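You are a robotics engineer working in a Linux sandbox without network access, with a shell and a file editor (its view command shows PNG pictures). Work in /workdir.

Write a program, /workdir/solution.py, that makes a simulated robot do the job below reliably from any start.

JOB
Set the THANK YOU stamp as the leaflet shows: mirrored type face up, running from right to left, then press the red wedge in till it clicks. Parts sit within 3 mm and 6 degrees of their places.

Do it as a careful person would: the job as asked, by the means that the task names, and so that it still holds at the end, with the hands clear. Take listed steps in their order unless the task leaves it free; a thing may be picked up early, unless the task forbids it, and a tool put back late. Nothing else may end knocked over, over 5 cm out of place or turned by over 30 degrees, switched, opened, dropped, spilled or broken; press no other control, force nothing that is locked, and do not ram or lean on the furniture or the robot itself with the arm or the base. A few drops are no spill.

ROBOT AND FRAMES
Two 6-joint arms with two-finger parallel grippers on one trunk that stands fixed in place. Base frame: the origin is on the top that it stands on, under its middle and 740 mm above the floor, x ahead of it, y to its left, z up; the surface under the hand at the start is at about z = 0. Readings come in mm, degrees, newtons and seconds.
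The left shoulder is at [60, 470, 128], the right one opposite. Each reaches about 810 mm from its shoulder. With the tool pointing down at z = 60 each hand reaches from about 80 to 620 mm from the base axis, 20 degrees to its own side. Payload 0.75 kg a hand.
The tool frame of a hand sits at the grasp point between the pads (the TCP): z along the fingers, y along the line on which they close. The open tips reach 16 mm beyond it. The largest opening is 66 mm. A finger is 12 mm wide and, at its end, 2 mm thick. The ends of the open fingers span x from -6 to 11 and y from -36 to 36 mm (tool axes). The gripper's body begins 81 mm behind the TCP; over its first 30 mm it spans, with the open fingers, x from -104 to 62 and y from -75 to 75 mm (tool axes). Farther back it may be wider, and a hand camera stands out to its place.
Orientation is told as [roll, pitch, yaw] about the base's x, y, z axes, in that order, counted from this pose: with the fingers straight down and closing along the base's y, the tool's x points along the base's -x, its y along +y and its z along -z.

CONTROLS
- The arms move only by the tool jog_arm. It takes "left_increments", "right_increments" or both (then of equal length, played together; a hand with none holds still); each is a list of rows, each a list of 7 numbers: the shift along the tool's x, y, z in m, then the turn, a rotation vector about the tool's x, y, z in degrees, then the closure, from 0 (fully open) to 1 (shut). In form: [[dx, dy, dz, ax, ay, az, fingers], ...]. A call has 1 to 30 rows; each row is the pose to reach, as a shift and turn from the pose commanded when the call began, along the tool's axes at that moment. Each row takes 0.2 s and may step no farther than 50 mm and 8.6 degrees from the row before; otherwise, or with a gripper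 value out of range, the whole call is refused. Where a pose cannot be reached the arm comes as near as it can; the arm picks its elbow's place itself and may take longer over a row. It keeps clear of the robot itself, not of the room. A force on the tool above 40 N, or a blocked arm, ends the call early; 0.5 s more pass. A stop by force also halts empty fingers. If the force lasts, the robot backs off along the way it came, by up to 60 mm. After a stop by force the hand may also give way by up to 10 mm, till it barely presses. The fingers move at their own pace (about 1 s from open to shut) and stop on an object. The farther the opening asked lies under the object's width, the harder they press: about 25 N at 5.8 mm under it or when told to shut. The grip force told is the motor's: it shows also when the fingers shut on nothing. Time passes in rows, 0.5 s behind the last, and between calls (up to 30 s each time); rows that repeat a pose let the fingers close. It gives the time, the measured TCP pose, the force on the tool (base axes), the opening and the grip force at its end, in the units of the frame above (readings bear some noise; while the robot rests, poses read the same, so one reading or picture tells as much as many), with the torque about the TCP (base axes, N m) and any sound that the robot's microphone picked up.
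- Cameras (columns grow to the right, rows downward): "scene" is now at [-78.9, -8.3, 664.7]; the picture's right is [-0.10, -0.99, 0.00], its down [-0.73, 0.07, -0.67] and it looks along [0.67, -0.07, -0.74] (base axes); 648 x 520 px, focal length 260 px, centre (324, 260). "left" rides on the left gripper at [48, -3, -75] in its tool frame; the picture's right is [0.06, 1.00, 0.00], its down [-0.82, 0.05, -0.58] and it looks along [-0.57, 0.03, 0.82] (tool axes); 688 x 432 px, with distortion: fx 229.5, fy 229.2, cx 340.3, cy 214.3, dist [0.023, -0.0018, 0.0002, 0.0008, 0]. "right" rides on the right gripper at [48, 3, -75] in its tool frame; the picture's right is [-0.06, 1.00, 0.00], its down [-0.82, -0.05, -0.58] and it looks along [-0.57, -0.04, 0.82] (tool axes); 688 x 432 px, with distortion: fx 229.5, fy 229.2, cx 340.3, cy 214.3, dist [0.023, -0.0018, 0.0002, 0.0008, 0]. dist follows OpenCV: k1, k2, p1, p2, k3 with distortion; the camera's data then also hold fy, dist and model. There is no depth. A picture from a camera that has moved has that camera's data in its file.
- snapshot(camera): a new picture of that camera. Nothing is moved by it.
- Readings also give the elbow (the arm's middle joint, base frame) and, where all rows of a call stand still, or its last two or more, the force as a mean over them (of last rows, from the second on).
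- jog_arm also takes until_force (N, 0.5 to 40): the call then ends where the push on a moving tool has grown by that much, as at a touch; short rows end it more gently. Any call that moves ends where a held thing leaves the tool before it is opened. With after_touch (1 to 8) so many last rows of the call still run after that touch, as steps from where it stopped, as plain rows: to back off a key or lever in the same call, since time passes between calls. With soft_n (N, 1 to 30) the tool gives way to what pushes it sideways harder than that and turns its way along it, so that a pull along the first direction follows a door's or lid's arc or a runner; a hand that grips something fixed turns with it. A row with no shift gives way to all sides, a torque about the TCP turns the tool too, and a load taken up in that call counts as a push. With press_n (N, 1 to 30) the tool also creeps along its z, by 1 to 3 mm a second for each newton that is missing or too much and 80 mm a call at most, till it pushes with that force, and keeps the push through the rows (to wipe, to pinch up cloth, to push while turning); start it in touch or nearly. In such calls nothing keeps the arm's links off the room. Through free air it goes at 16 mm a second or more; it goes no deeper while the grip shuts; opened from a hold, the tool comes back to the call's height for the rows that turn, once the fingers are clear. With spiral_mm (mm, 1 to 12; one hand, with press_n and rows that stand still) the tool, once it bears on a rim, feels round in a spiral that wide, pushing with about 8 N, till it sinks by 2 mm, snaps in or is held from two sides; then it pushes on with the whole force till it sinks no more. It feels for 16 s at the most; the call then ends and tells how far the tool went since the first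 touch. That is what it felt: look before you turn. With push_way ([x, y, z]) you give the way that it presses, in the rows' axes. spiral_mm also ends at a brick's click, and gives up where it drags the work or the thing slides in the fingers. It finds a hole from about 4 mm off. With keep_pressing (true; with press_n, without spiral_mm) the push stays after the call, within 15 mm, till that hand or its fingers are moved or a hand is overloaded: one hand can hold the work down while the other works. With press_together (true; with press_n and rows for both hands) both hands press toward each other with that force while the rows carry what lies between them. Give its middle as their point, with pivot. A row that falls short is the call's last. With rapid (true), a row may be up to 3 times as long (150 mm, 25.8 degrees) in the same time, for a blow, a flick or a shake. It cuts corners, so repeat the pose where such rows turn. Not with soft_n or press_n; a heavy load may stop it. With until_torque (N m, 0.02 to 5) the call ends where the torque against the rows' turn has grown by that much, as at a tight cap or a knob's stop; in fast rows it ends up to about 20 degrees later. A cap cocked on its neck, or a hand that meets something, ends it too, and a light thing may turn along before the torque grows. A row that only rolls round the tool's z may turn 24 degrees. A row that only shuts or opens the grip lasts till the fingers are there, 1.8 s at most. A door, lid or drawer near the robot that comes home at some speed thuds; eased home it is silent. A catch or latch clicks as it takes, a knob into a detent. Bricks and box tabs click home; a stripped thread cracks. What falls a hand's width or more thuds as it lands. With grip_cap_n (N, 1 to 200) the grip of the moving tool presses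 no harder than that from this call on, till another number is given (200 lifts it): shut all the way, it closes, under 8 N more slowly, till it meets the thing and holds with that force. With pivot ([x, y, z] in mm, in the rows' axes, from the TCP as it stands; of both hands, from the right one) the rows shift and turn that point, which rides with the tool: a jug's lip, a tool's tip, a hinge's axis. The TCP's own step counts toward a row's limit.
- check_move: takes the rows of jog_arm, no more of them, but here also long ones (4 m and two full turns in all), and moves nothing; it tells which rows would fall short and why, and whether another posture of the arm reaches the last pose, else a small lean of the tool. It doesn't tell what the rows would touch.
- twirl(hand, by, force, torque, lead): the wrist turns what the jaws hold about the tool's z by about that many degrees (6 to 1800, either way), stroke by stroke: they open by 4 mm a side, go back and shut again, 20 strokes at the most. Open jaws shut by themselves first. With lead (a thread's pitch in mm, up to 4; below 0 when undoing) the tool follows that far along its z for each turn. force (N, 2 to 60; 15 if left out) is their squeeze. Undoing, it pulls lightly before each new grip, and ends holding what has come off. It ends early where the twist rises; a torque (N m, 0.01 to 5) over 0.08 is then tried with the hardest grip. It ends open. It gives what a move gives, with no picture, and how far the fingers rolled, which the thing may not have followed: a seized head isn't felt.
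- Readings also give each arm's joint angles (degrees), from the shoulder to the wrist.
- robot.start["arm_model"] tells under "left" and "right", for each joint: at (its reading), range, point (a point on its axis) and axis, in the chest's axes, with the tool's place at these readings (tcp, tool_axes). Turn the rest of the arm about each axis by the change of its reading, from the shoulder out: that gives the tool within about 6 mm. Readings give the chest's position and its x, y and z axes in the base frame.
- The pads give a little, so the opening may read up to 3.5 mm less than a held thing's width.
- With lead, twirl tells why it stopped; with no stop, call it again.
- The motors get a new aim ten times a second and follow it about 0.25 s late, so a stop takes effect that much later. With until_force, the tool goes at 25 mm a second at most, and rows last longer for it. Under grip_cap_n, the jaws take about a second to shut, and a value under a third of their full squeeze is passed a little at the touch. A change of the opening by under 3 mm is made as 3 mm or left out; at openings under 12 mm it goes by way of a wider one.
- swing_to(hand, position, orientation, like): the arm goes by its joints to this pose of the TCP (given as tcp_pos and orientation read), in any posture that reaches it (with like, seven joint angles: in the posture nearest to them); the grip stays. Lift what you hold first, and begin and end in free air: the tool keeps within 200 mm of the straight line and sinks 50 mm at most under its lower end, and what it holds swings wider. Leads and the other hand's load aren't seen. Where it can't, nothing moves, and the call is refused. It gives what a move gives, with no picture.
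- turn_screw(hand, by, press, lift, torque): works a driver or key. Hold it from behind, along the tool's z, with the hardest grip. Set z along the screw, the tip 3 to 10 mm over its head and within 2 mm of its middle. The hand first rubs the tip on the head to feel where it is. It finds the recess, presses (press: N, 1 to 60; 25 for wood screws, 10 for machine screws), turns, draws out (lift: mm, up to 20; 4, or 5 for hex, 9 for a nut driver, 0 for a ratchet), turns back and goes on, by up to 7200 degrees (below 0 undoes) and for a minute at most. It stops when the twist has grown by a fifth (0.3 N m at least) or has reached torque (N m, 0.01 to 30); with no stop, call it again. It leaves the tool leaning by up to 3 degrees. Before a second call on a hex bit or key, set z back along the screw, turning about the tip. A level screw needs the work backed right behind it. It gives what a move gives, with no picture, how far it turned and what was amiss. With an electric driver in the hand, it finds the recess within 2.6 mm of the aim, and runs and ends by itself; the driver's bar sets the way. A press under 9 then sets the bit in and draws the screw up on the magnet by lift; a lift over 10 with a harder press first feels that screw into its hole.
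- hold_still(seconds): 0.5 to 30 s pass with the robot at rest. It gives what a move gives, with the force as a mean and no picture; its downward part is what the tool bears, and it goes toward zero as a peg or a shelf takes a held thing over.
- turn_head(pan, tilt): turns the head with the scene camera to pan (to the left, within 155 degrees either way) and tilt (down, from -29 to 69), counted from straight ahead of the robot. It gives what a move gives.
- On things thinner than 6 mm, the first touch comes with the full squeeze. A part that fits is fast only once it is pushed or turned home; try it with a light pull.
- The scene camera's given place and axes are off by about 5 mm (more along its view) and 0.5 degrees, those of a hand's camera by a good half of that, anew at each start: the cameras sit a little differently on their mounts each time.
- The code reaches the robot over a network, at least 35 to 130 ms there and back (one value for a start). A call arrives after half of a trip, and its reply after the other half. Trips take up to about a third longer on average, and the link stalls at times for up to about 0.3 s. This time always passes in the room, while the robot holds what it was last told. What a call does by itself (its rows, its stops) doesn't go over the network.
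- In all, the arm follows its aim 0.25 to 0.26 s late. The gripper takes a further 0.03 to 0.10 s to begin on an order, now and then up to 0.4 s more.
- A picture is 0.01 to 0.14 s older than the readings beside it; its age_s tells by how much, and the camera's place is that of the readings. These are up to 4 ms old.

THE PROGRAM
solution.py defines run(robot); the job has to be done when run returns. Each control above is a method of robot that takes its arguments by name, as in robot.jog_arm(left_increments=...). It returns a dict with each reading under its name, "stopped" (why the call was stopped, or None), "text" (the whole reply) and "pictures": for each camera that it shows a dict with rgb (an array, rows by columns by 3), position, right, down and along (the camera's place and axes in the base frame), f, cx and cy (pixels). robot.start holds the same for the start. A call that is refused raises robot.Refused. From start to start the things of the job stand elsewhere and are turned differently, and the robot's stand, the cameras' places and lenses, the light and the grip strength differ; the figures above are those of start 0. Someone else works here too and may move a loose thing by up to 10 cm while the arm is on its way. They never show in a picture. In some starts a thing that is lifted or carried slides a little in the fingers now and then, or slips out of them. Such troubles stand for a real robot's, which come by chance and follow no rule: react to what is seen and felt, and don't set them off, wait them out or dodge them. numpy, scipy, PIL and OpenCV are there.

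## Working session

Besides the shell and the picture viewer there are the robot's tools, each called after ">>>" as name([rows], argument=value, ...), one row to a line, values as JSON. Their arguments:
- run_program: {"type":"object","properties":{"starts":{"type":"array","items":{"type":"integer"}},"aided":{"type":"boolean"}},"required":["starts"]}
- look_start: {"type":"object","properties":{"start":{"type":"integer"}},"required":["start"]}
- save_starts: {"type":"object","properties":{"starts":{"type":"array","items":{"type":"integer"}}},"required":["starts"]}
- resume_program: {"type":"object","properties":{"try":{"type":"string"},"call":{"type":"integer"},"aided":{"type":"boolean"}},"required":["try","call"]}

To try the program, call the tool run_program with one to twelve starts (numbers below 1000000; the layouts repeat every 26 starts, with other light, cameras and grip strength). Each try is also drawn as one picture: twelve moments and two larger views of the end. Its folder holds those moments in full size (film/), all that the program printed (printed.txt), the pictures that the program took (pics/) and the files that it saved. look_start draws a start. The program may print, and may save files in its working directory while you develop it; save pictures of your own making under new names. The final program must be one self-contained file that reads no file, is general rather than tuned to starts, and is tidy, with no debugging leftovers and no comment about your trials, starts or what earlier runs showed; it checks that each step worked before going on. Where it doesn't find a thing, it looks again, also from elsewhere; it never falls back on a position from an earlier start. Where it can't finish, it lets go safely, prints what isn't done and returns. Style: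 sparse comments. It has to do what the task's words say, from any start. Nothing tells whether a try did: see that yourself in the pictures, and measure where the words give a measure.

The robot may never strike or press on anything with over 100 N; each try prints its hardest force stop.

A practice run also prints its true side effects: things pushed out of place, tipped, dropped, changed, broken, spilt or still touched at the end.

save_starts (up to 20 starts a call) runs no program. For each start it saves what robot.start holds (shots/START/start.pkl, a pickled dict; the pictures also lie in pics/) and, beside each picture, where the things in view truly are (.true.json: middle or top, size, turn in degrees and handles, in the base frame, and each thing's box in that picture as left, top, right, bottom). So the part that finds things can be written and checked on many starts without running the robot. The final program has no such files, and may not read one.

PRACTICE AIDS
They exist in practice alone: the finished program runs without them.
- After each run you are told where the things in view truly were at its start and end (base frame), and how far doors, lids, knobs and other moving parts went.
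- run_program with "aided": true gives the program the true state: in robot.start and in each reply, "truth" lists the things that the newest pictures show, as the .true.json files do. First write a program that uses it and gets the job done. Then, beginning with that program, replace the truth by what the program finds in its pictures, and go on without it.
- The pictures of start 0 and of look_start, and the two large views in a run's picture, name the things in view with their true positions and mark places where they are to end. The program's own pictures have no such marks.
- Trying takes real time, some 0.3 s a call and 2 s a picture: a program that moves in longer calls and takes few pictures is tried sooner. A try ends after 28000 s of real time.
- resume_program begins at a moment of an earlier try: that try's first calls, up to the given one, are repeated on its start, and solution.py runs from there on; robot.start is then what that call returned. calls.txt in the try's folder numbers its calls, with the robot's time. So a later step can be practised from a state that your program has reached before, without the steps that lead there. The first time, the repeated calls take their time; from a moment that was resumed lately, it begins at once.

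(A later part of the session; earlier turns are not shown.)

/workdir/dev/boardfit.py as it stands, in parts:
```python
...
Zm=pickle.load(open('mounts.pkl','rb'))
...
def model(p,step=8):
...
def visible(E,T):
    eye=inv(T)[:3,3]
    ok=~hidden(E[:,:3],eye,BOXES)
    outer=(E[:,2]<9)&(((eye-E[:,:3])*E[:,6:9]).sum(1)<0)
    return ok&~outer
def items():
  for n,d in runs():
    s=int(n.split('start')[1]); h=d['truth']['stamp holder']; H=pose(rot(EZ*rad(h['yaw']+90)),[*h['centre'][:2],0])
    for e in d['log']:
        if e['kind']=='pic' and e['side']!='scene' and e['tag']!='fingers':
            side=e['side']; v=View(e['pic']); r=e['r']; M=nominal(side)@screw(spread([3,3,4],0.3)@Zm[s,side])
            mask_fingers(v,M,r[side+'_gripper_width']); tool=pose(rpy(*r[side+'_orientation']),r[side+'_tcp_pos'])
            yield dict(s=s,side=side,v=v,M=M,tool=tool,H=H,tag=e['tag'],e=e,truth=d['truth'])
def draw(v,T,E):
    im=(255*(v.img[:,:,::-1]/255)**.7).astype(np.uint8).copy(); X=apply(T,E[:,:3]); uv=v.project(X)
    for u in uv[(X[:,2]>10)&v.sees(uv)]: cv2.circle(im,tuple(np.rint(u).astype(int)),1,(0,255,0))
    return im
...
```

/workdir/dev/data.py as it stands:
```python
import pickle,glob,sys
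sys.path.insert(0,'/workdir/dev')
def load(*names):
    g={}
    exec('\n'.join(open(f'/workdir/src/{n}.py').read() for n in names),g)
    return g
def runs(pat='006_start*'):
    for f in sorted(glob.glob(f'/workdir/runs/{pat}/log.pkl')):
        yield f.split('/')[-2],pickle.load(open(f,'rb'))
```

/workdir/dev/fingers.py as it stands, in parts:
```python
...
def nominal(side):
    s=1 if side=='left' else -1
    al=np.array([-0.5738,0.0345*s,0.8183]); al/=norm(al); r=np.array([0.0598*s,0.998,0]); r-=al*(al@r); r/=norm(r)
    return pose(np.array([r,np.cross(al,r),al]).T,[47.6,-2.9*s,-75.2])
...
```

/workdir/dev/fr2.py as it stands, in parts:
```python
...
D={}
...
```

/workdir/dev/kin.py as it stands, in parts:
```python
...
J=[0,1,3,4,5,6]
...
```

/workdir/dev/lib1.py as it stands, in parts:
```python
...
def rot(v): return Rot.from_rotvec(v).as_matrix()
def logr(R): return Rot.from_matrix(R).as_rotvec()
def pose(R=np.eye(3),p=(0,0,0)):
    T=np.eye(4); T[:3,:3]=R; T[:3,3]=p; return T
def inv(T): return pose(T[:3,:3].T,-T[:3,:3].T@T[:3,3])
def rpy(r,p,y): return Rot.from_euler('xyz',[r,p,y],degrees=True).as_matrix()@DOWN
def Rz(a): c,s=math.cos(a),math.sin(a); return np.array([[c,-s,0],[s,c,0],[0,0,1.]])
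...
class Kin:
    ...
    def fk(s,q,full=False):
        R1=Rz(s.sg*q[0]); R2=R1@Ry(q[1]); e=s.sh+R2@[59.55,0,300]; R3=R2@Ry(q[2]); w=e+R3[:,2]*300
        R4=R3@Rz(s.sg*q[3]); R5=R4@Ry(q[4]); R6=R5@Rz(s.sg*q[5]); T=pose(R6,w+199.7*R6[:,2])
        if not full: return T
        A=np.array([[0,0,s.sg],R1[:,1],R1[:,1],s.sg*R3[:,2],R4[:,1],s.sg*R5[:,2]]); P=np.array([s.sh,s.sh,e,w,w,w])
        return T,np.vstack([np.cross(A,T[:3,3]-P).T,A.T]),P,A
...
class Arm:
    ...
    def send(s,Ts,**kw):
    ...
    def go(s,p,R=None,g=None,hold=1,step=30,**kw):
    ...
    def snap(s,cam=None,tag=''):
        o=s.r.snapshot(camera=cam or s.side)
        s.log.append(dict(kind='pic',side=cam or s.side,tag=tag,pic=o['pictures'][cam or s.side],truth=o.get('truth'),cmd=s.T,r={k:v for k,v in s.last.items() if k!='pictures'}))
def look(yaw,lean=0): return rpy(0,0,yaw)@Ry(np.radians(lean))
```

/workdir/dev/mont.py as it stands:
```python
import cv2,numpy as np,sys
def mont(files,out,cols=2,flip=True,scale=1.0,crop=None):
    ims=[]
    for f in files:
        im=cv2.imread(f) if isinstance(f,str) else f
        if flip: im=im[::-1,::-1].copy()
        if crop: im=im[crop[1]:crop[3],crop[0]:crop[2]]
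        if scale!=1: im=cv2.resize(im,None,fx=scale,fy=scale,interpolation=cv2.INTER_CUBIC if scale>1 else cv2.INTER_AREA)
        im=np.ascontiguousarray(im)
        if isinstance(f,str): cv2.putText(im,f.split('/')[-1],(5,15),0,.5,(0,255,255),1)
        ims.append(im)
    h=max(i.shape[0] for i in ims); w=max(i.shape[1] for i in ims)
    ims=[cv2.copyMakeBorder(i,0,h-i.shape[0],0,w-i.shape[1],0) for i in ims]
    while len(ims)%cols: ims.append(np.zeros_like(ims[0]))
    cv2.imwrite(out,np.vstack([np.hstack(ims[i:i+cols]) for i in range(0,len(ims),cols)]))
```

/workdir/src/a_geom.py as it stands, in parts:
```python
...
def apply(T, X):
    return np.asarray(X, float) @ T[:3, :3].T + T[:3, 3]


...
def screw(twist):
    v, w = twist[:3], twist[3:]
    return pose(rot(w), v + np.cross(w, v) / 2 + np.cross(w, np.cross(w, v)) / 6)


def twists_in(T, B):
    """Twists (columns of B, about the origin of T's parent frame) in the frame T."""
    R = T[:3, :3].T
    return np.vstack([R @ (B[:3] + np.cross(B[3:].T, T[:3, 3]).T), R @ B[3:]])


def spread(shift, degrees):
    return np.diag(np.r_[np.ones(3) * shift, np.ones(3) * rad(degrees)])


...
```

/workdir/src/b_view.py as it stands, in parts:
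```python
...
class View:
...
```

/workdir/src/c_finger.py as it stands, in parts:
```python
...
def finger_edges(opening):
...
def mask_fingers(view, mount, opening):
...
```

```bash
cd /workdir/dev && cat > fr5.py <<'E'
from fr2 import *
R=[]
for key,L in D.items():
    for a,b in zip(L,L[1:]):
        if b['kind']!='move' or b['T'][2,3]>150: continue
        dq=b['q']-a['q']; r=np.hypot(*(b['T'][:2,3]-b['k'].sh[:2]))/500
        if np.all(np.abs(dq[[0,1,2,4]])>.3):
            s=np.sign(dq)*(np.abs(dq)>.15)
            pred=np.array([0,1.1*r,.46,0,.05,0])-s*np.array([.13,.8*r,.48,.2,.25,.2])
            res=b['q']-b['qc']-pred; T,J,_,_=b['k'].fk(np.radians(b['q']),True); c=J@np.radians(res); c[3:]=np.degrees(c[3:])
            u=T[:3,3]-b['k'].sh; u[2]=0; u/=np.linalg.norm(u); Q=np.array([u,np.cross([0,0,1],u),[0,0,1]])
            R.append(np.r_[res,Q@c[:3],Q@c[3:]])
R=np.array(R); print(len(R)); print(R.mean(0)); print(R.std(0)); print(np.corrcoef(R.T))
E
python fr5.py
```

```text
210
[ -0.01  -0.02   0.00  -0.00  -0.02   0.02   0.05   0.09  -0.01   0.00  -0.03   0.01]
[  0.14   0.17   0.27   0.19   0.22   0.21   1.04   0.87   1.11   0.16   0.18   0.16]
[[  1.00   0.05  -0.10  -0.33   0.04   0.57   0.10  -0.09   0.02   0.04  -0.05   0.06]
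 [  0.05   1.00  -0.59   0.09   0.13   0.01   0.54  -0.01  -0.40   0.00   0.24  -0.12]
 [ -0.10  -0.59   1.00   0.03  -0.63  -0.07  -0.81  -0.08  -0.46  -0.15   0.13   0.08]
 [ -0.33   0.09   0.03   1.00  -0.20  -0.53   0.09   0.10  -0.14  -0.03  -0.16   0.04]
 [  0.04   0.13  -0.63  -0.20   1.00   0.11   0.10   0.08   0.55   0.14   0.43  -0.06]
 [  0.57   0.01  -0.07  -0.53   0.11   1.00  -0.02  -0.11   0.01   0.06   0.07  -0.02]
 [  0.10   0.54  -0.81   0.09   0.10  -0.02   1.00   0.08   0.35   0.10  -0.58  -0.03]
 [ -0.09  -0.01  -0.08   0.10   0.08  -0.11   0.08   1.00   0.10   0.28  -0.05   0.27]
 [  0.02  -0.40  -0.46  -0.14   0.55   0.01   0.35   0.10   1.00   0.15  -0.40   0.06]
 [  0.04   0.00  -0.15  -0.03   0.14   0.06   0.10   0.28   0.15   1.00  -0.05  -0.11]
 [ -0.05   0.24   0.13  -0.16   0.43   0.07  -0.58  -0.05  -0.40  -0.05   1.00  -0.09]
 [  0.06  -0.12   0.08   0.04  -0.06  -0.02  -0.03   0.27   0.06  -0.11  -0.09   1.00]]
```

```bash
cd /workdir/dev && cat > fr6.py <<'E'
from data import *
from lib1 import *
np.set_printoptions(precision=2,suppress=True,linewidth=220,formatter={'float':lambda x:'%6.2f'%x})
d=pickle.load(open('/workdir/runs/005_start0/log.pkl','rb')); d=d['log'] if isinstance(d,dict) else d
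prev=None
for e in d:
    if e['kind']!='move': continue
    side=e['side']; r=e['r']; T=pose(rpy(*r[side+'_orientation']),r[side+'_tcp_pos'])
    if prev is not None: print(side[0],'%2d'%len(e['path']),'dc',e['cmd'][:3,3]-prev[1][:3,3],'dp',T[:3,3]-prev[0][:3,3],'err',T[:3,3]-e['cmd'][:3,3],np.degrees(logr(T[:3,:3]@e['cmd'][:3,:3].T)),e['kw'] or '')
    prev=T,e['cmd']
E
python fr6.py
```

```text
l 18 dc [  0.00 220.00  90.00] dp [  1.70 220.50  88.30] err [  2.80   0.40  -1.30] [  0.20   0.17   0.05] 
r  5 dc [  0.00 -220.00 -90.00] dp [ -1.30 -220.70 -89.70] err [  1.50  -0.30  -1.00] [ -0.00  -0.50  -0.10] 
r 12 dc [  0.00   0.00   0.00] dp [ -1.40  -1.30   0.00] err [  0.10  -1.60  -1.00] [ -0.50  -0.30  -0.40] 
r 12 dc [ 70.00 -190.00  50.00] dp [ 70.00 -186.90  49.70] err [  0.10   1.50  -1.30] [ -0.20   0.10   0.30] 
l 18 dc [ 30.00 300.00 -20.00] dp [ 28.90 299.90 -17.20] err [ -1.00   1.40   1.50] [ -0.09   0.00  -0.05] 
l  4 dc [ 10.00  20.00 -80.00] dp [  9.90  16.90 -89.90] err [ -1.10  -1.70  -8.40] [  0.61   0.30  -0.15] 
l 13 dc [-60.00  60.00  30.00] dp [-57.30  59.50  33.30] err [  1.60  -2.20  -5.10] [  0.50   0.20  -0.10] 
l  4 dc [  0.00 -40.00 -60.00] dp [  0.00 -34.20 -51.20] err [  1.60   3.60   3.70] [  0.20  -0.00  -0.10] 
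l  1 dc [  2.00   0.00   0.00] dp [  0.70  -1.20  -0.50] err [  0.30   2.40   3.20] [  0.10  -0.00  -0.10] 
l  1 dc [  2.00   0.00   0.00] dp [  0.30  -0.20  -0.50] err [ -1.40   2.20   2.70] [  0.20  -0.00  -0.10] 
l  1 dc [  2.00   0.00   0.00] dp [  1.90  -1.10  -0.30] err [ -1.50   1.10   2.40] [ -0.00  -0.10  -0.10] 
l  1 dc [  2.00   0.00   0.00] dp [  2.60   0.30   0.30] err [ -0.90   1.40   2.70] [ -0.10  -0.10  -0.10] 
l  1 dc [  2.00   0.00   0.00] dp [  1.70  -0.40   0.00] err [ -1.20   1.00   2.70] [ -0.10  -0.10  -0.10] 
l  1 dc [ -2.00   0.00   0.00] dp [  0.20   0.00   0.00] err [  1.00   1.00   2.70] [ -0.10  -0.10  -0.10] 
l  1 dc [ -2.00   0.00   0.00] dp [ -0.80  -0.30  -0.40] err [  2.20   0.70   2.30] [ -0.10  -0.10  -0.10] 
l  1 dc [ -2.00   0.00   0.00] dp [ -1.70  -1.10   0.10] err [  2.50  -0.40   2.40] [ -0.20  -0.20  -0.20] 
l  1 dc [ -2.00   0.00   0.00] dp [ -2.70   0.00  -1.50] err [  1.80  -0.40   0.90] [  0.10  -0.00  -0.10] 
l  1 dc [ -2.00   0.00   0.00] dp [ -1.60  -0.20  -1.30] err [  2.20  -0.60  -0.40] [  0.10  -0.00  -0.10] 
l  1 dc [ -2.00   0.00   0.00] dp [ -2.10   0.00  -1.30] err [  2.10  -0.60  -1.70] [  0.30   0.10   0.00] 
l  1 dc [ -2.00   0.00   0.00] dp [ -1.80   0.40  -2.10] err [  2.30  -0.20  -3.80] [  0.50   0.20  -0.10] 
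l  1 dc [ -2.00   0.00   0.00] dp [ -1.90  -0.10  -0.40] err [  2.40  -0.30  -4.20] [  0.50   0.20  -0.10] 
l  1 dc [ -2.00   0.00   0.00] dp [ -1.70   0.70  -2.00] err [  2.70   0.40  -6.20] [  0.80   0.30  -0.10] 
l  1 dc [ -2.00   0.00   0.00] dp [ -2.50  -0.40  -0.70] err [  2.20   0.00  -6.90] [  0.90   0.40  -0.10] 
l  1 dc [  2.00   0.00   0.00] dp [ -0.40   0.00  -0.20] err [ -0.20   0.00  -7.10] [  0.80   0.40  -0.10] 
l  1 dc [  2.00   0.00   0.00] dp [  1.00   0.70   0.00] err [ -1.20   0.70  -7.10] [  0.80   0.40  -0.10] 
l  1 dc [  2.00   0.00   0.00] dp [  1.30   0.80   0.60] err [ -1.90   1.50  -6.50] [  0.90   0.40   0.00] 
l  1 dc [  2.00   0.00   0.00] dp [  1.80   0.40   0.50] err [ -2.10   1.90  -6.00] [  0.80   0.40   0.00] 
l  1 dc [  2.00   0.00   0.00] dp [  1.60  -0.80   2.50] err [ -2.50   1.10  -3.50] [  0.60   0.20   0.00] 
l  1 dc [  0.00   2.00   0.00] dp [  1.90   0.80   0.30] err [ -0.60  -0.10  -3.20] [  0.50   0.20   0.00] 
l  1 dc [  0.00   2.00   0.00] dp [  0.20   1.20  -1.60] err [ -0.40  -0.90  -4.80] [  0.60   0.30   0.00] 
l  1 dc [  0.00   2.00   0.00] dp [ -0.20   1.80  -2.20] err [ -0.60  -1.10  -7.00] [  0.80   0.40   0.00] 
l  1 dc [  0.00   2.00   0.00] dp [ -0.20   1.80  -0.40] err [ -0.80  -1.30  -7.40] [  0.90   0.40   0.00] 
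l  1 dc [  0.00   2.00   0.00] dp [ -0.20   1.80   1.10] err [ -1.00  -1.50  -6.30] [  0.90   0.40   0.00] 
l  1 dc [  0.00  -2.00   0.00] dp [  0.00   0.10   0.10] err [ -1.00   0.60  -6.20] [  0.90   0.40   0.00] 
l  1 dc [  0.00  -2.00   0.00] dp [  0.10  -0.40   0.60] err [ -0.90   2.20  -5.60] [  0.80   0.40   0.00] 
l  1 dc [  0.00  -2.00   0.00] dp [  0.50  -1.10   1.90] err [ -0.40   3.10  -3.70] [  0.60   0.30   0.00] 
l  1 dc [  0.00  -2.00   0.00] dp [  1.20  -2.60   3.90] err [  0.80   2.50   0.20] [  0.10  -0.00   0.00] 
l  1 dc [  0.00  -2.00   0.00] dp [ -0.30  -1.30   1.60] err [  0.50   3.20   1.80] [ -0.10  -0.10  -0.10] 
l  1 dc [  0.00  -2.00   0.00] dp [  0.00  -2.80   0.60] err [  0.50   2.40   2.40] [ -0.10  -0.10   0.00] 
l  1 dc [  0.00  -2.00   0.00] dp [ -0.20  -2.40  -0.20] err [  0.30   2.00   2.20] [ -0.10  -0.10   0.00] 
l  1 dc [  0.00  -2.00   0.00] dp [ -0.10  -1.70   0.80] err [  0.20   2.30   3.00] [ -0.10  -0.10   0.00] 
l  1 dc [  0.00  -2.00   0.00] dp [  0.00  -1.80  -0.10] err [  0.20   2.50   2.90] [ -0.10  -0.10   0.00] 
l  1 dc [  0.00  -2.00   0.00] dp [  0.60  -2.30  -0.70] err [  0.80   2.20   2.20] [ -0.10  -0.10   0.00] 
l  1 dc [  0.00   2.00   0.00] dp [  0.00  -0.10   0.00] err [  0.80   0.10   2.20] [ -0.10  -0.10   0.00] 
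l  1 dc [  0.00   2.00   0.00] dp [ -0.50   0.60  -1.40] err [  0.30  -1.30   0.80] [  0.10  -0.00   0.00] 
l  1 dc [  0.00   2.00   0.00] dp [ -0.70   2.10  -3.50] err [ -0.40  -1.20  -2.70] [  0.40   0.20   0.00] 
l  1 dc [  0.00   2.00   0.00] dp [  0.40   2.10  -2.50] err [  0.00  -1.10  -5.20] [  0.70   0.30   0.00] 
l  1 dc [  0.00   2.00   0.00] dp [  0.00   2.50  -2.00] err [  0.00  -0.60  -7.20] [  0.80   0.40   0.00] 
l  1 dc [  0.00   0.00   2.00] dp [ -0.10   0.20   1.50] err [ -0.10  -0.40  -7.70] [  0.70   0.30   0.00] 
l  1 dc [  0.00   0.00   2.00] dp [ -0.40   0.80   0.70] err [ -0.50   0.40  -9.00] [  0.90   0.40   0.00] 
l  1 dc [  0.00   0.00   2.00] dp [ -0.60   1.50   0.60] err [ -1.10   1.90 -10.40] [  1.30   0.60   0.01] 
l  1 dc [  0.00   0.00   2.00] dp [ -0.50   0.50   0.60] err [ -1.60   2.40 -11.80] [  1.40   0.70   0.01] 
l  1 dc [  0.00   0.00   2.00] dp [  0.80  -0.90   2.30] err [ -0.80   1.50 -11.50] [  1.30   0.70   0.01] 
l  1 dc [  0.00   0.00  -2.00] dp [  0.00  -0.10   0.40] err [ -0.80   1.40  -9.10] [  1.30   0.60   0.01] 
l  1 dc [  0.00   0.00  -2.00] dp [  0.20  -1.00   0.40] err [ -0.60   0.40  -6.70] [  1.00   0.50   0.00] 
l  1 dc [  0.00   0.00  -2.00] dp [  0.60  -0.70   0.10] err [  0.00  -0.30  -4.60] [  0.70   0.30   0.00] 
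l  1 dc [  0.00   0.00  -2.00] dp [  0.50  -1.00  -0.40] err [  0.50  -1.30  -3.00] [  0.40   0.20   0.00] 
l  1 dc [  0.00   0.00  -2.00] dp [ -0.20   0.40  -1.70] err [  0.30  -0.90  -2.70] [  0.40   0.20   0.00] 
l  1 dc [  0.00   0.00  -2.00] dp [  0.20  -0.50  -0.40] err [  0.50  -1.40  -1.10] [  0.20   0.10   0.00] 
l  1 dc [  0.00   0.00  -2.00] dp [ -0.40   0.50  -2.20] err [  0.10  -0.90  -1.30] [  0.20   0.10   0.00] 
l  1 dc [  0.00   0.00  -2.00] dp [  0.10  -0.30  -0.40] err [  0.20  -1.20   0.30] [  0.10  -0.00   0.00] 
l  1 dc [  0.00   0.00  -2.00] dp [  0.60  -0.50   0.00] err [  0.80  -1.70   2.30] [ -0.10  -0.10   0.00] 
l  1 dc [  0.00   0.00  -2.00] dp [  0.20  -0.10  -1.60] err [  1.00  -1.80   2.70] [ -0.20  -0.10   0.00] 
l  1 dc [  0.00   0.00   2.00] dp [ -0.10   0.10  -0.10] err [  0.90  -1.70   0.60] [ -0.20  -0.10   0.00] 
l  1 dc [  0.00   0.00   2.00] dp [ -0.80   1.40   0.00] err [  0.10  -0.30  -1.40] [  0.10   0.10   0.00] 
l  1 dc [  0.00   0.00   2.00] dp [ -0.60   1.00   0.00] err [ -0.50   0.70  -3.40] [  0.40   0.20   0.00] 
l  1 dc [  0.00   0.00   2.00] dp [ -0.20   0.70   0.40] err [ -0.70   1.40  -5.00] [  0.60   0.30   0.00] 
l  1 dc [  0.00   0.00   2.00] dp [ -0.30   0.20   0.70] err [ -1.00   1.60  -6.30] [  0.70   0.40   0.00] 
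l  2 dc [  4.11  -6.91 -13.77] dp [  3.50  -6.20  -5.70] err [ -1.61   2.31   1.77] [  0.20   0.10   0.00] 
l  7 dc [  0.00   0.00   0.00] dp [  2.70  -1.00  -1.90] err [  1.09   1.31  -0.13] [ -0.00  -0.00   0.10] 
l  3 dc [-18.61  16.30  26.15] dp [-17.10  14.70  19.40] err [  2.60  -0.30  -6.88] [  0.20   0.10   0.00] 
l  7 dc [  0.00   0.00  -0.00] dp [ -3.20   0.70   1.00] err [ -0.60   0.40  -5.88] [  0.70   0.20  -0.20] 
l  2 dc [ 17.70  -2.51 -11.07] dp [ 16.70  -0.80  -3.40] err [ -1.60   2.12   1.79] [  0.10  -0.10  -0.00] 
l  7 dc [  0.00   0.00   0.00] dp [  1.70  -1.60  -1.40] err [  0.10   0.52   0.39] [  0.10  -0.00  -0.00] 
l  2 dc [  9.85   2.59 -16.23] dp [ 12.20   1.40  -8.70] err [  2.45  -0.68   7.92] [ -0.90  -0.40   0.20] 
l  7 dc [  0.00  -0.00   0.00] dp [ -0.90   0.50  -7.00] err [  1.55  -0.18   0.92] [ -0.20  -0.10   0.00] 
l  3 dc [ -2.33 -23.47  21.81] dp [ -3.20 -21.60  23.40] err [  0.68   1.69   2.51] [ -0.30  -0.10  -0.20] 
l  7 dc [  0.00  -0.00   0.00] dp [ -0.70  -1.20  -1.40] err [ -0.02   0.49   1.11] [ -0.00  -0.10  -0.20] 
l  3 dc [-20.45  24.89  -5.65] dp [-19.00  24.90 -13.00] err [  1.43   0.50  -6.24] [  0.80   0.30  -0.30] 
l  7 dc [ -0.00   0.00  -0.00] dp [ -1.30   0.20   1.20] err [  0.13   0.70  -5.04] [  0.70   0.40  -0.20] 
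l  2 dc [  3.72 -13.21 -15.39] dp [  2.80 -10.10  -7.00] err [ -0.79   3.82   3.35] [  0.20   0.10  -0.20] 
l  7 dc [  0.00   0.00   0.00] dp [  0.40  -3.30  -1.40] err [ -0.39   0.52   1.95] [ -0.20  -0.10  -0.20] 
l  2 dc [ -5.26   7.44  18.57] dp [ -2.50   4.80   8.90] err [  2.37  -2.12  -7.72] [  0.40   0.20  -0.20] 
l  7 dc [  0.00  -0.00   0.00] dp [ -2.50   2.10   0.30] err [ -0.13  -0.02  -7.42] [  0.90   0.30   0.00] 
```

```bash
cd /workdir && cat dev/lib1.py > solution.py && cat >> solution.py <<'E'
def run(robot):
    log=[]; t0=time.time()
    tr=robot.start['truth']; tr={t['name']:t for t in tr}
    h=tr['stamp holder']; hy=h['yaw']+90; H=pose(Rz(np.radians(hy)),[*h['centre'][:2],0])
    def at(x,y,z): return (H@[x,y,z,1])[:3]
    L=Arm(robot,'left',log); R=Arm(robot,'right',log)
    for A,s in ((L,1),(R,-1)):
        A.last=robot.swing_to(hand=A.side,position=[230,s*380,240],orientation=[0,0,-s*25]); A.T=pose(look(-s*25),[230,s*380,240])
        log.append(dict(kind='swing',side=A.side,cmd=A.T,path=[],r={k:v for k,v in A.last.items() if k!='pictures'}))
        A.snap(tag='fingers')
    for A,s in ((L,1),(R,-1)):
        for lean in (0,-35,25):
            A.go(at(65,s*40,100),look(hy-s*90,lean),g=0.55)
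            if lean==0: A.snap(tag='holder')
            A.go(at(65,s*40,42),step=10)
            A.snap(tag='holder')
            for i in range(5):
                A.go(A.T[:3,3]-[0,0,6],step=3,hold=0); log[-1]['tag']='down'
            A.snap(tag='touch')
            A.go(at(65,s*40,100))
        A.go([230,s*400,260],look(-s*20))
    A=L; q0=np.radians([40,-15,125,0,65,-20]); u=np.array([.7,1,-1.3,0,.7,1.]); A.go(A.k.fk(q0)[:3,3]+[0,0,50],A.k.fk(q0)[:3,:3])
    for steps,n in (([.5],8),([1],8),([2],8),([4],8),([8],8),([1]*4,8),([2]*4,8),([1]*8,8),([8,8,4,2,1,.5],6),([4,0,0,0],8)):
        q=q0.copy(); T=A.k.fk(q); A.go(T[:3,3]+[0,0,60],T[:3,:3]); 
        def nxt(d):
            global _q
            J=A.k.fk(q,True)[1]; return u*d/np.linalg.norm(J[:3]@u)
        P=[]
        q=q0+np.radians([0,-14,0,0,0,0]); T=A.k.fk(q); A.go(T[:3,3],T[:3,:3])
        for i in range(3): q=q+nxt(8); P.append(A.k.fk(q))
        A.send(P); log[-1]['tag']='pre'
        for i in range(n):
            P=[]
            for d in steps: q=q+nxt(d); P.append(A.k.fk(q))
            A.send(P); log[-1]['tag']=str(steps)
    print('t',time.time()-t0)
    pickle.dump(dict(log=log,truth=tr,start=robot.start),open('log.pkl','wb'))
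E
cd dev && python -c "
from lib1 import *
k=Kin('left'); q=np.radians([40,-29,125,0,65,-20]); u=np.array([.7,1,-1.3,0,.7,1.])
for i in range(8):
    T,J,_,_=k.fk(q,True); print(T[:3,3].round(),np.degrees(q).round()); q=q+u*25/np.linalg.norm(J[:3]@u)
print(k.fk(np.radians([40,-15,125,0,65,-20]))[:3,3])"
```

```text
[267. 296. 199.] [ 40. -29. 125.   0.  65. -20.]
[270. 274. 210.] [ 43. -25. 119.   0.  68. -16.]
[271. 251. 220.] [ 46. -20. 114.   0.  71. -11.]
[271. 227. 228.] [ 49. -16. 108.   0.  74.  -7.]
[268. 203. 234.] [ 52. -12. 103.   0.  77.  -3.]
[264. 179. 239.] [55. -8. 97.  0. 80.  1.]
[258. 155. 242.] [58. -3. 92.  0. 83.  6.]
[249. 132. 244.] [61.  1. 86.  0. 86. 10.]
[273.87038342 290.54144015 131.64429782]
```

>>> run_program(starts=[3,9], aided=true)

```text
start 3: the program ran to its end; ended at 205 s after 177 calls; force stops 0; side effects: none; picture: runs/008_start3/film.png
truly, at the start (base frame, mm): letter t block middle [155.0, 356.0, 12.0], turned -118.0 degrees; letter h block middle [231.0, -241.0, 20.0], turned -114.0 degrees; letter a block middle [48.0, -277.0, 9.0], turned -69.0 degrees; letter n block middle [293.0, 312.0, 12.0], turned 150.0 degrees; letter k block middle [48.0, -234.0, 9.0], turned 36.0 degrees; heart block middle [57.0, 204.0, 16.0], turned 172.0 degrees; letter y block middle [218.0, 280.0, 20.0], turned -139.0 degrees; letter o block middle [278.0, 216.0, 12.0], turned 152.0 degrees; letter u block middle [189.0, -248.0, 20.0], turned 54.0 degrees; locking wedge middle [166.0, -183.0, 15.0], turned 12.0 degrees; leaflet middle [430.0, 127.0, 133.0], turned -87.0 degrees; letter l block middle [207.0, -206.0, 20.0], turned -87.0 degrees; stamp holder middle [152.0, 7.0, 19.0], turned -90.0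 degrees; type board middle [167.0, 7.0, 8.0], turned -90.0 degrees; letter e block middle [127.0, 220.0, 20.0], turned -95.0 degrees
truly, at the end (base frame, mm): letter t block middle [155.0, 356.0, 12.0], turned -118.0 degrees; letter h block middle [230.0, -242.0, 20.0], turned -114.0 degrees; letter a block middle [48.0, -277.0, 9.0], turned -69.0 degrees; letter n block middle [293.0, 312.0, 12.0], turned 150.0 degrees; letter k block middle [48.0, -234.0, 9.0], turned 36.0 degrees; heart block middle [57.0, 204.0, 16.0], turned 172.0 degrees; letter y block middle [218.0, 279.0, 20.0], turned -139.0 degrees; letter o block middle [278.0, 216.0, 12.0], turned 152.0 degrees; letter u block middle [188.0, -249.0, 20.0], turned 54.0 degrees; locking wedge middle [165.0, -183.0, 15.0], turned 12.0 degrees; leaflet middle [430.0, 127.0, 133.0], turned -87.0 degrees; letter e block middle [127.0, 219.0, 20.0], turned -95.0 degrees; letter l block middle [206.0, -207.0, 20.0], turned -87.0 degrees; stamp holder middle [151.0, 6.0, 19.0], turned -90.0 degrees; type board middle [166.0, 6.0, 8.0], turned -90.0 degrees
t 281.05471777915955

start 9: the program ran to its end; ended at 206 s after 177 calls; force stops 0; side effects: none; picture: runs/008_start9/film.png
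truly, at the start (base frame, mm): letter t block middle [148.0, 277.0, 20.0], turned 161.0 degrees; letter h block middle [247.0, -319.0, 12.0], turned -170.0 degrees; letter a block middle [200.0, -139.0, 20.0], turned 104.0 degrees; letter n block middle [174.0, 167.0, 20.0], turned -77.0 degrees; letter k block middle [47.0, -160.0, 9.0], turned -152.0 degrees; heart block middle [289.0, 197.0, 12.0], turned 90.0 degrees; letter y block middle [209.0, 271.0, 20.0], turned 45.0 degrees; letter o block middle [185.0, 341.0, 12.0], turned 28.0 degrees; letter u block middle [88.0, -321.0, 12.0], turned -13.0 degrees; locking wedge middle [159.0, -221.0, 15.0], turned -95.0 degrees; leaflet middle [411.0, -50.0, 133.0], turned -89.0 degrees; letter l block middle [207.0, -206.0, 20.0], turned -87.0 degrees; stamp holder middle [152.0, 7.0, 19.0], turned -90.0 degrees; type board middle [167.0, 7.0, 8.0], turned -90.0 degrees; letter e block middle [127.0, 220.0, 20.0], turned -95.0 degrees
truly, at the end (base frame, mm): letter t block middle [148.0, 277.0, 20.0], turned 161.0 degrees; letter h block middle [247.0, -319.0, 12.0], turned -170.0 degrees; letter a block middle [199.0, -138.0, 20.0], turned 104.0 degrees; letter n block middle [174.0, 167.0, 20.0], turned -78.0 degrees; letter k block middle [47.0, -160.0, 9.0], turned -152.0 degrees; heart block middle [289.0, 197.0, 12.0], turned 90.0 degrees; letter y block middle [209.0, 271.0, 20.0], turned 45.0 degrees; letter o block middle [185.0, 341.0, 12.0], turned 28.0 degrees; letter u block middle [88.0, -321.0, 12.0], turned -13.0 degrees; locking wedge middle [158.0, -221.0, 15.0], turned -95.0 degrees; letter e block middle [127.0, 220.0, 20.0], turned -95.0 degrees; letter l block middle [206.0, -206.0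, 20.0], turned -87.0 degrees; stamp holder middle [152.0, 7.0, 19.0], turned -90.0 degrees; type board middle [166.0, 7.0, 8.0], turned -90.0 degrees; leaflet middle [411.0, -50.0, 133.0], turned -89.0 degrees
t 283.6957519054413
```

```bash
cd /workdir/dev && cat > fr7.py <<'E'
from data import *
from lib1 import *
np.set_printoptions(precision=2,suppress=True,linewidth=220,formatter={'float':lambda x:'%6.2f'%x})
S={}
for n,d in runs('008_start*'):
    prev=None
    for e in d['log']:
        if e['kind']!='move': continue
        side=e['side']; r=e['r']; T=pose(rpy(*r[side+'_orientation']),r[side+'_tcp_pos'])
        err=np.r_[T[:3,3]-e['cmd'][:3,3],np.degrees(logr(T[:3,:3]@e['cmd'][:3,:3].T))]; tag=e.get('tag','')
        if tag[:1]=='[': S.setdefault(tag,[]).append(err-prev)
        if tag=='down' and n[-1]=='3': print(side,T[:3,3],err,np.array(r[side+'_wrist_force']))
        prev=err
for k,v in S.items(): v=np.array(v); print('%-24s'%k,v.mean(0),v.std(0), 'lag1 %.2f'%np.mean([np.corrcoef(v[1:,i],v[:-1,i])[0,1] for i in range(3)]))
E
python fr7.py
cat > touch.py <<'E'
from boardfit import *
p,_=pickle.load(open('boardT.pkl','rb')); E=model(p); ims=[]
for n,d in runs('008_start*'):
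    s=int(n.split('start')[1]); h=d['truth']['stamp holder']; H=pose(rot(EZ*rad(h['yaw']+90)),[*h['centre'][:2],0])
    for e in d['log']:
        if e['kind']=='pic' and e['tag']=='touch':
            side=e['side']; v=View(e['pic']); r=e['r']; M=nominal(side)@screw(spread([3,3,4],0.3)@Zm[s,side]); w=r[side+'_gripper_width']
            f=Fit(v,lambda T:finger_edges(w),inv(M),twists_in(inv(M),spread(.5,.05)))
            mask_fingers(v,M,w); tool=pose(rpy(*r[side+'_orientation']),r[side+'_tcp_pos'])
            f2=Fit(v,lambda T:E[visible(E,T)],inv(tool@M)@H,twists_in(inv(tool)@H,spread(5,2.2)),40)
            T=inv(f2.T)@inv(M)
            print(s,side,'%.2f %.2f'%(f.quality,f2.quality),gap(inv(f.T),M)[:3],apply(T,[(x,y*w/2,16) for x in(-1.4,8.45) for y in(-1,1)])[:,2]-8,T[:3,2])
            ims.append(draw(v,f2.T,E[visible(E,f2.T)]))
from mont import mont
mont(ims[:6],'a.png',cols=3,scale=.85)
E
python touch.py
```

```text
left [214.80  49.10  33.80] [ -2.20   2.10  -2.20   0.30   0.10   0.10] [  0.10  -1.90   3.40]
left [215.00  48.90  27.30] [ -2.00   1.90  -2.70   0.40   0.10   0.10] [ -0.20  -0.80   2.90]
left [215.30  48.60  24.20] [ -1.70   1.60   0.20   0.20  -0.00  -0.30] [ -0.10  -0.30  10.20]
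left [215.80  47.60  24.30] [ -1.20   0.60   6.30  -0.10  -0.10  -0.60] [ -1.50   6.60  18.70]
left [216.20  46.50  24.20] [ -0.80  -0.50  12.20  -0.40  -0.20  -0.80] [ -2.70   6.40  26.70]
left [217.10  47.90  33.80] [  0.10   0.90  -2.20   0.30   0.16  -0.11] [  1.00  -1.20   3.50]
left [217.20  47.50  30.00] [  0.20   0.50   0.00   0.00   0.08  -0.06] [  1.00   1.30   6.20]
left [218.30  45.20  29.80] [  1.30  -1.80   5.80  -0.90   0.16   0.48] [ -0.60   5.50  15.60]
left [219.10  43.20  29.60] [  2.10  -3.80  11.60  -1.50   0.07   0.64] [ -2.40   7.40  20.60]
left [219.80  41.50  29.60] [  2.80  -5.50  17.60  -2.10  -0.01   0.70] [ -1.90  10.40  24.50]
left [218.20  47.70  33.40] [  1.20   0.70  -2.60   0.50   0.18  -0.01] [  0.40  -2.00   2.40]
left [218.10  48.00  27.20] [  1.10   1.00  -2.80   0.60   0.18  -0.01] [  0.60  -0.50   3.20]
left [217.90  48.30  21.90] [  0.90   1.30  -2.10   0.50   0.18  -0.01] [  0.20  -1.60   2.70]
left [217.80  48.10  20.50] [  0.80   1.10   2.50   0.40   0.18  -0.11] [  2.00  -6.40  15.50]
left [217.90  48.10  20.40] [  0.90   1.10   8.40   0.30   0.27  -0.27] [  0.20  -1.50  21.70]
right [215.80 -33.50  34.60] [ -1.20  -0.50  -1.40  -0.40   0.10  -0.10] [  0.40   1.00   3.50]
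right [216.20 -32.80  28.10] [ -0.80   0.20  -1.90  -0.40   0.10  -0.10] [  1.90   1.10   3.00]
right [215.90 -33.70  22.00] [ -1.10  -0.70  -2.00  -0.40   0.10  -0.00] [  0.00  -0.80   5.80]
right [216.60 -32.60  22.00] [ -0.40   0.40   4.00  -0.10  -0.10  -0.20] [ -0.20   0.20  17.10]
right [217.40 -31.00  22.10] [  0.40   2.00  10.10   0.50  -0.30   0.70] [ -1.10  -3.20  24.90]
right [217.00 -34.00  34.40] [  0.00  -1.00  -1.60  -0.30   0.08   0.36] [  1.50   0.70   3.50]
right [216.80 -34.70  27.60] [ -0.20  -1.70  -2.40  -0.30   0.16   0.21] [  0.60   0.30   4.30]
right [217.80 -32.90  27.60] [  0.80   0.10   3.60   0.40  -0.24   0.23] [  1.50  -0.90   8.40]
right [218.80 -31.00  27.00] [  1.80   2.00   9.00   1.00  -0.56   0.19] [ -1.70  -7.00  16.00]
right [220.20 -28.90  26.90] [  3.20   4.10  14.90   1.81  -0.88   0.15] [ -0.70  -7.50  20.30]
right [217.00 -33.60  35.00] [  0.00  -0.60  -1.00  -0.30   0.18   0.12] [  0.10   3.00   2.70]
right [216.90 -33.20  28.00] [ -0.10  -0.20  -2.00  -0.30   0.27   0.17] [  0.00   2.10   2.60]
right [216.80 -33.70  22.30] [ -0.20  -0.70  -1.70  -0.30   0.18   0.12] [  0.90   1.60   2.80]
right [216.80 -34.40  17.80] [ -0.20  -1.40  -0.20  -0.30   0.27   0.17] [  1.20   5.30   9.80]
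right [216.90 -34.30  17.70] [ -0.10  -1.30   5.70  -0.30   0.36   0.53] [ -0.30   2.90  16.50]
[0.5]                    [ -0.05  -0.13  -0.03  -0.00  -0.01  -0.02] [  0.34   0.57   0.51   0.08   0.05   0.04] lag1 -0.28
[1]                      [ -0.08  -0.05   0.16   0.01  -0.01  -0.03] [  0.67   0.46   0.43   0.06   0.07   0.05] lag1 -0.33
[2]                      [  0.11  -0.09  -0.09  -0.01  -0.02   0.01] [  0.53   0.55   0.56   0.13   0.18   0.20] lag1 -0.27
[4]                      [  0.14  -0.12  -0.00   0.01   0.01  -0.04] [  0.74   0.69   0.56   0.17   0.19   0.24] lag1 -0.23
[8]                      [  0.03  -0.06   0.14   0.01   0.00  -0.02] [  0.83   0.85   0.68   0.13   0.15   0.25] lag1 -0.33
[1, 1, 1, 1]             [  0.02  -0.02  -0.02   0.02   0.01   0.00] [  0.51   0.77   0.71   0.12   0.16   0.20] lag1 -0.57
[2, 2, 2, 2]             [  0.01  -0.05   0.16   0.03  -0.01  -0.03] [  0.66   0.86   0.51   0.16   0.16   0.23] lag1 -0.20
[1, 1, 1, 1, 1, 1, 1, 1] [  0.11  -0.02  -0.06   0.03  -0.00  -0.01] [  0.58   0.75   0.75   0.11   0.10   0.24] lag1 -0.38
[8, 8, 4, 2, 1, 0.5]     [  0.28   0.01  -0.15   0.02  -0.03  -0.01] [  0.92   0.89   0.51   0.10   0.13   0.19] lag1 -0.61
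[4, 0, 0, 0]             [  0.19  -0.05  -0.01  -0.00   0.01   0.02] [  0.55   0.53   0.59   0.18   0.22   0.26] lag1 -0.46
3 left 0.33 0.64 [-0.37 -0.24  0.27] [1.9  2.93 2.12 3.15] [ 0.04  0.02 -1.  ]
3 left 0.46 0.29 [-0.02 -0.39  0.07] [7.22 6.99 1.35 1.12] [-0.06 -0.59 -0.8 ]
3 left 0.27 0.59 [-0.4  -0.06  0.43] [0.42 0.31 4.83 4.72] [ 0.03  0.45 -0.89]
3 right 0.42 0.77 [-0.41 -0.11  0.65] [2.41 2.45 2.72 2.75] [-0.   -0.03 -1.  ]
3 right 0.49 0.48 [-0.17  0.37  0.16] [7.65 8.42 1.83 2.6 ] [-0.04  0.59 -0.81]
3 right 0.20 0.64 [-0.03 -0.54  0.13] [-0.14  0.47  4.41  5.02] [-0.02 -0.46 -0.89]
9 left 0.34 0.44 [-0.13 -0.25  0.14] [4.96 5.99 4.41 5.45] [ 0.03 -0.06 -1.  ]
9 left 0.42 0.25 [-0.07 -0.26  0.25] [12.22 12.5   6.39  6.67] [-0.02 -0.59 -0.81]
9 left 0.23 0.41 [-0.05 -0.43  0.13] [0.5  1.9  4.35 5.75] [ 0.07  0.39 -0.92]
9 right 0.36 0.72 [-0.28 -0.33  0.1 ] [2.21 2.47 2.45 2.71] [-0.01 -0.02 -1.  ]
9 right 0.46 0.47 [-0.46  0.23  0.37] [7.55 7.55 1.73 1.73] [-0.02  0.59 -0.81]
9 right 0.22 0.66 [-0.29 -0.36  0.07] [1.73 2.58 6.13 6.98] [-0.02 -0.45 -0.89]
```

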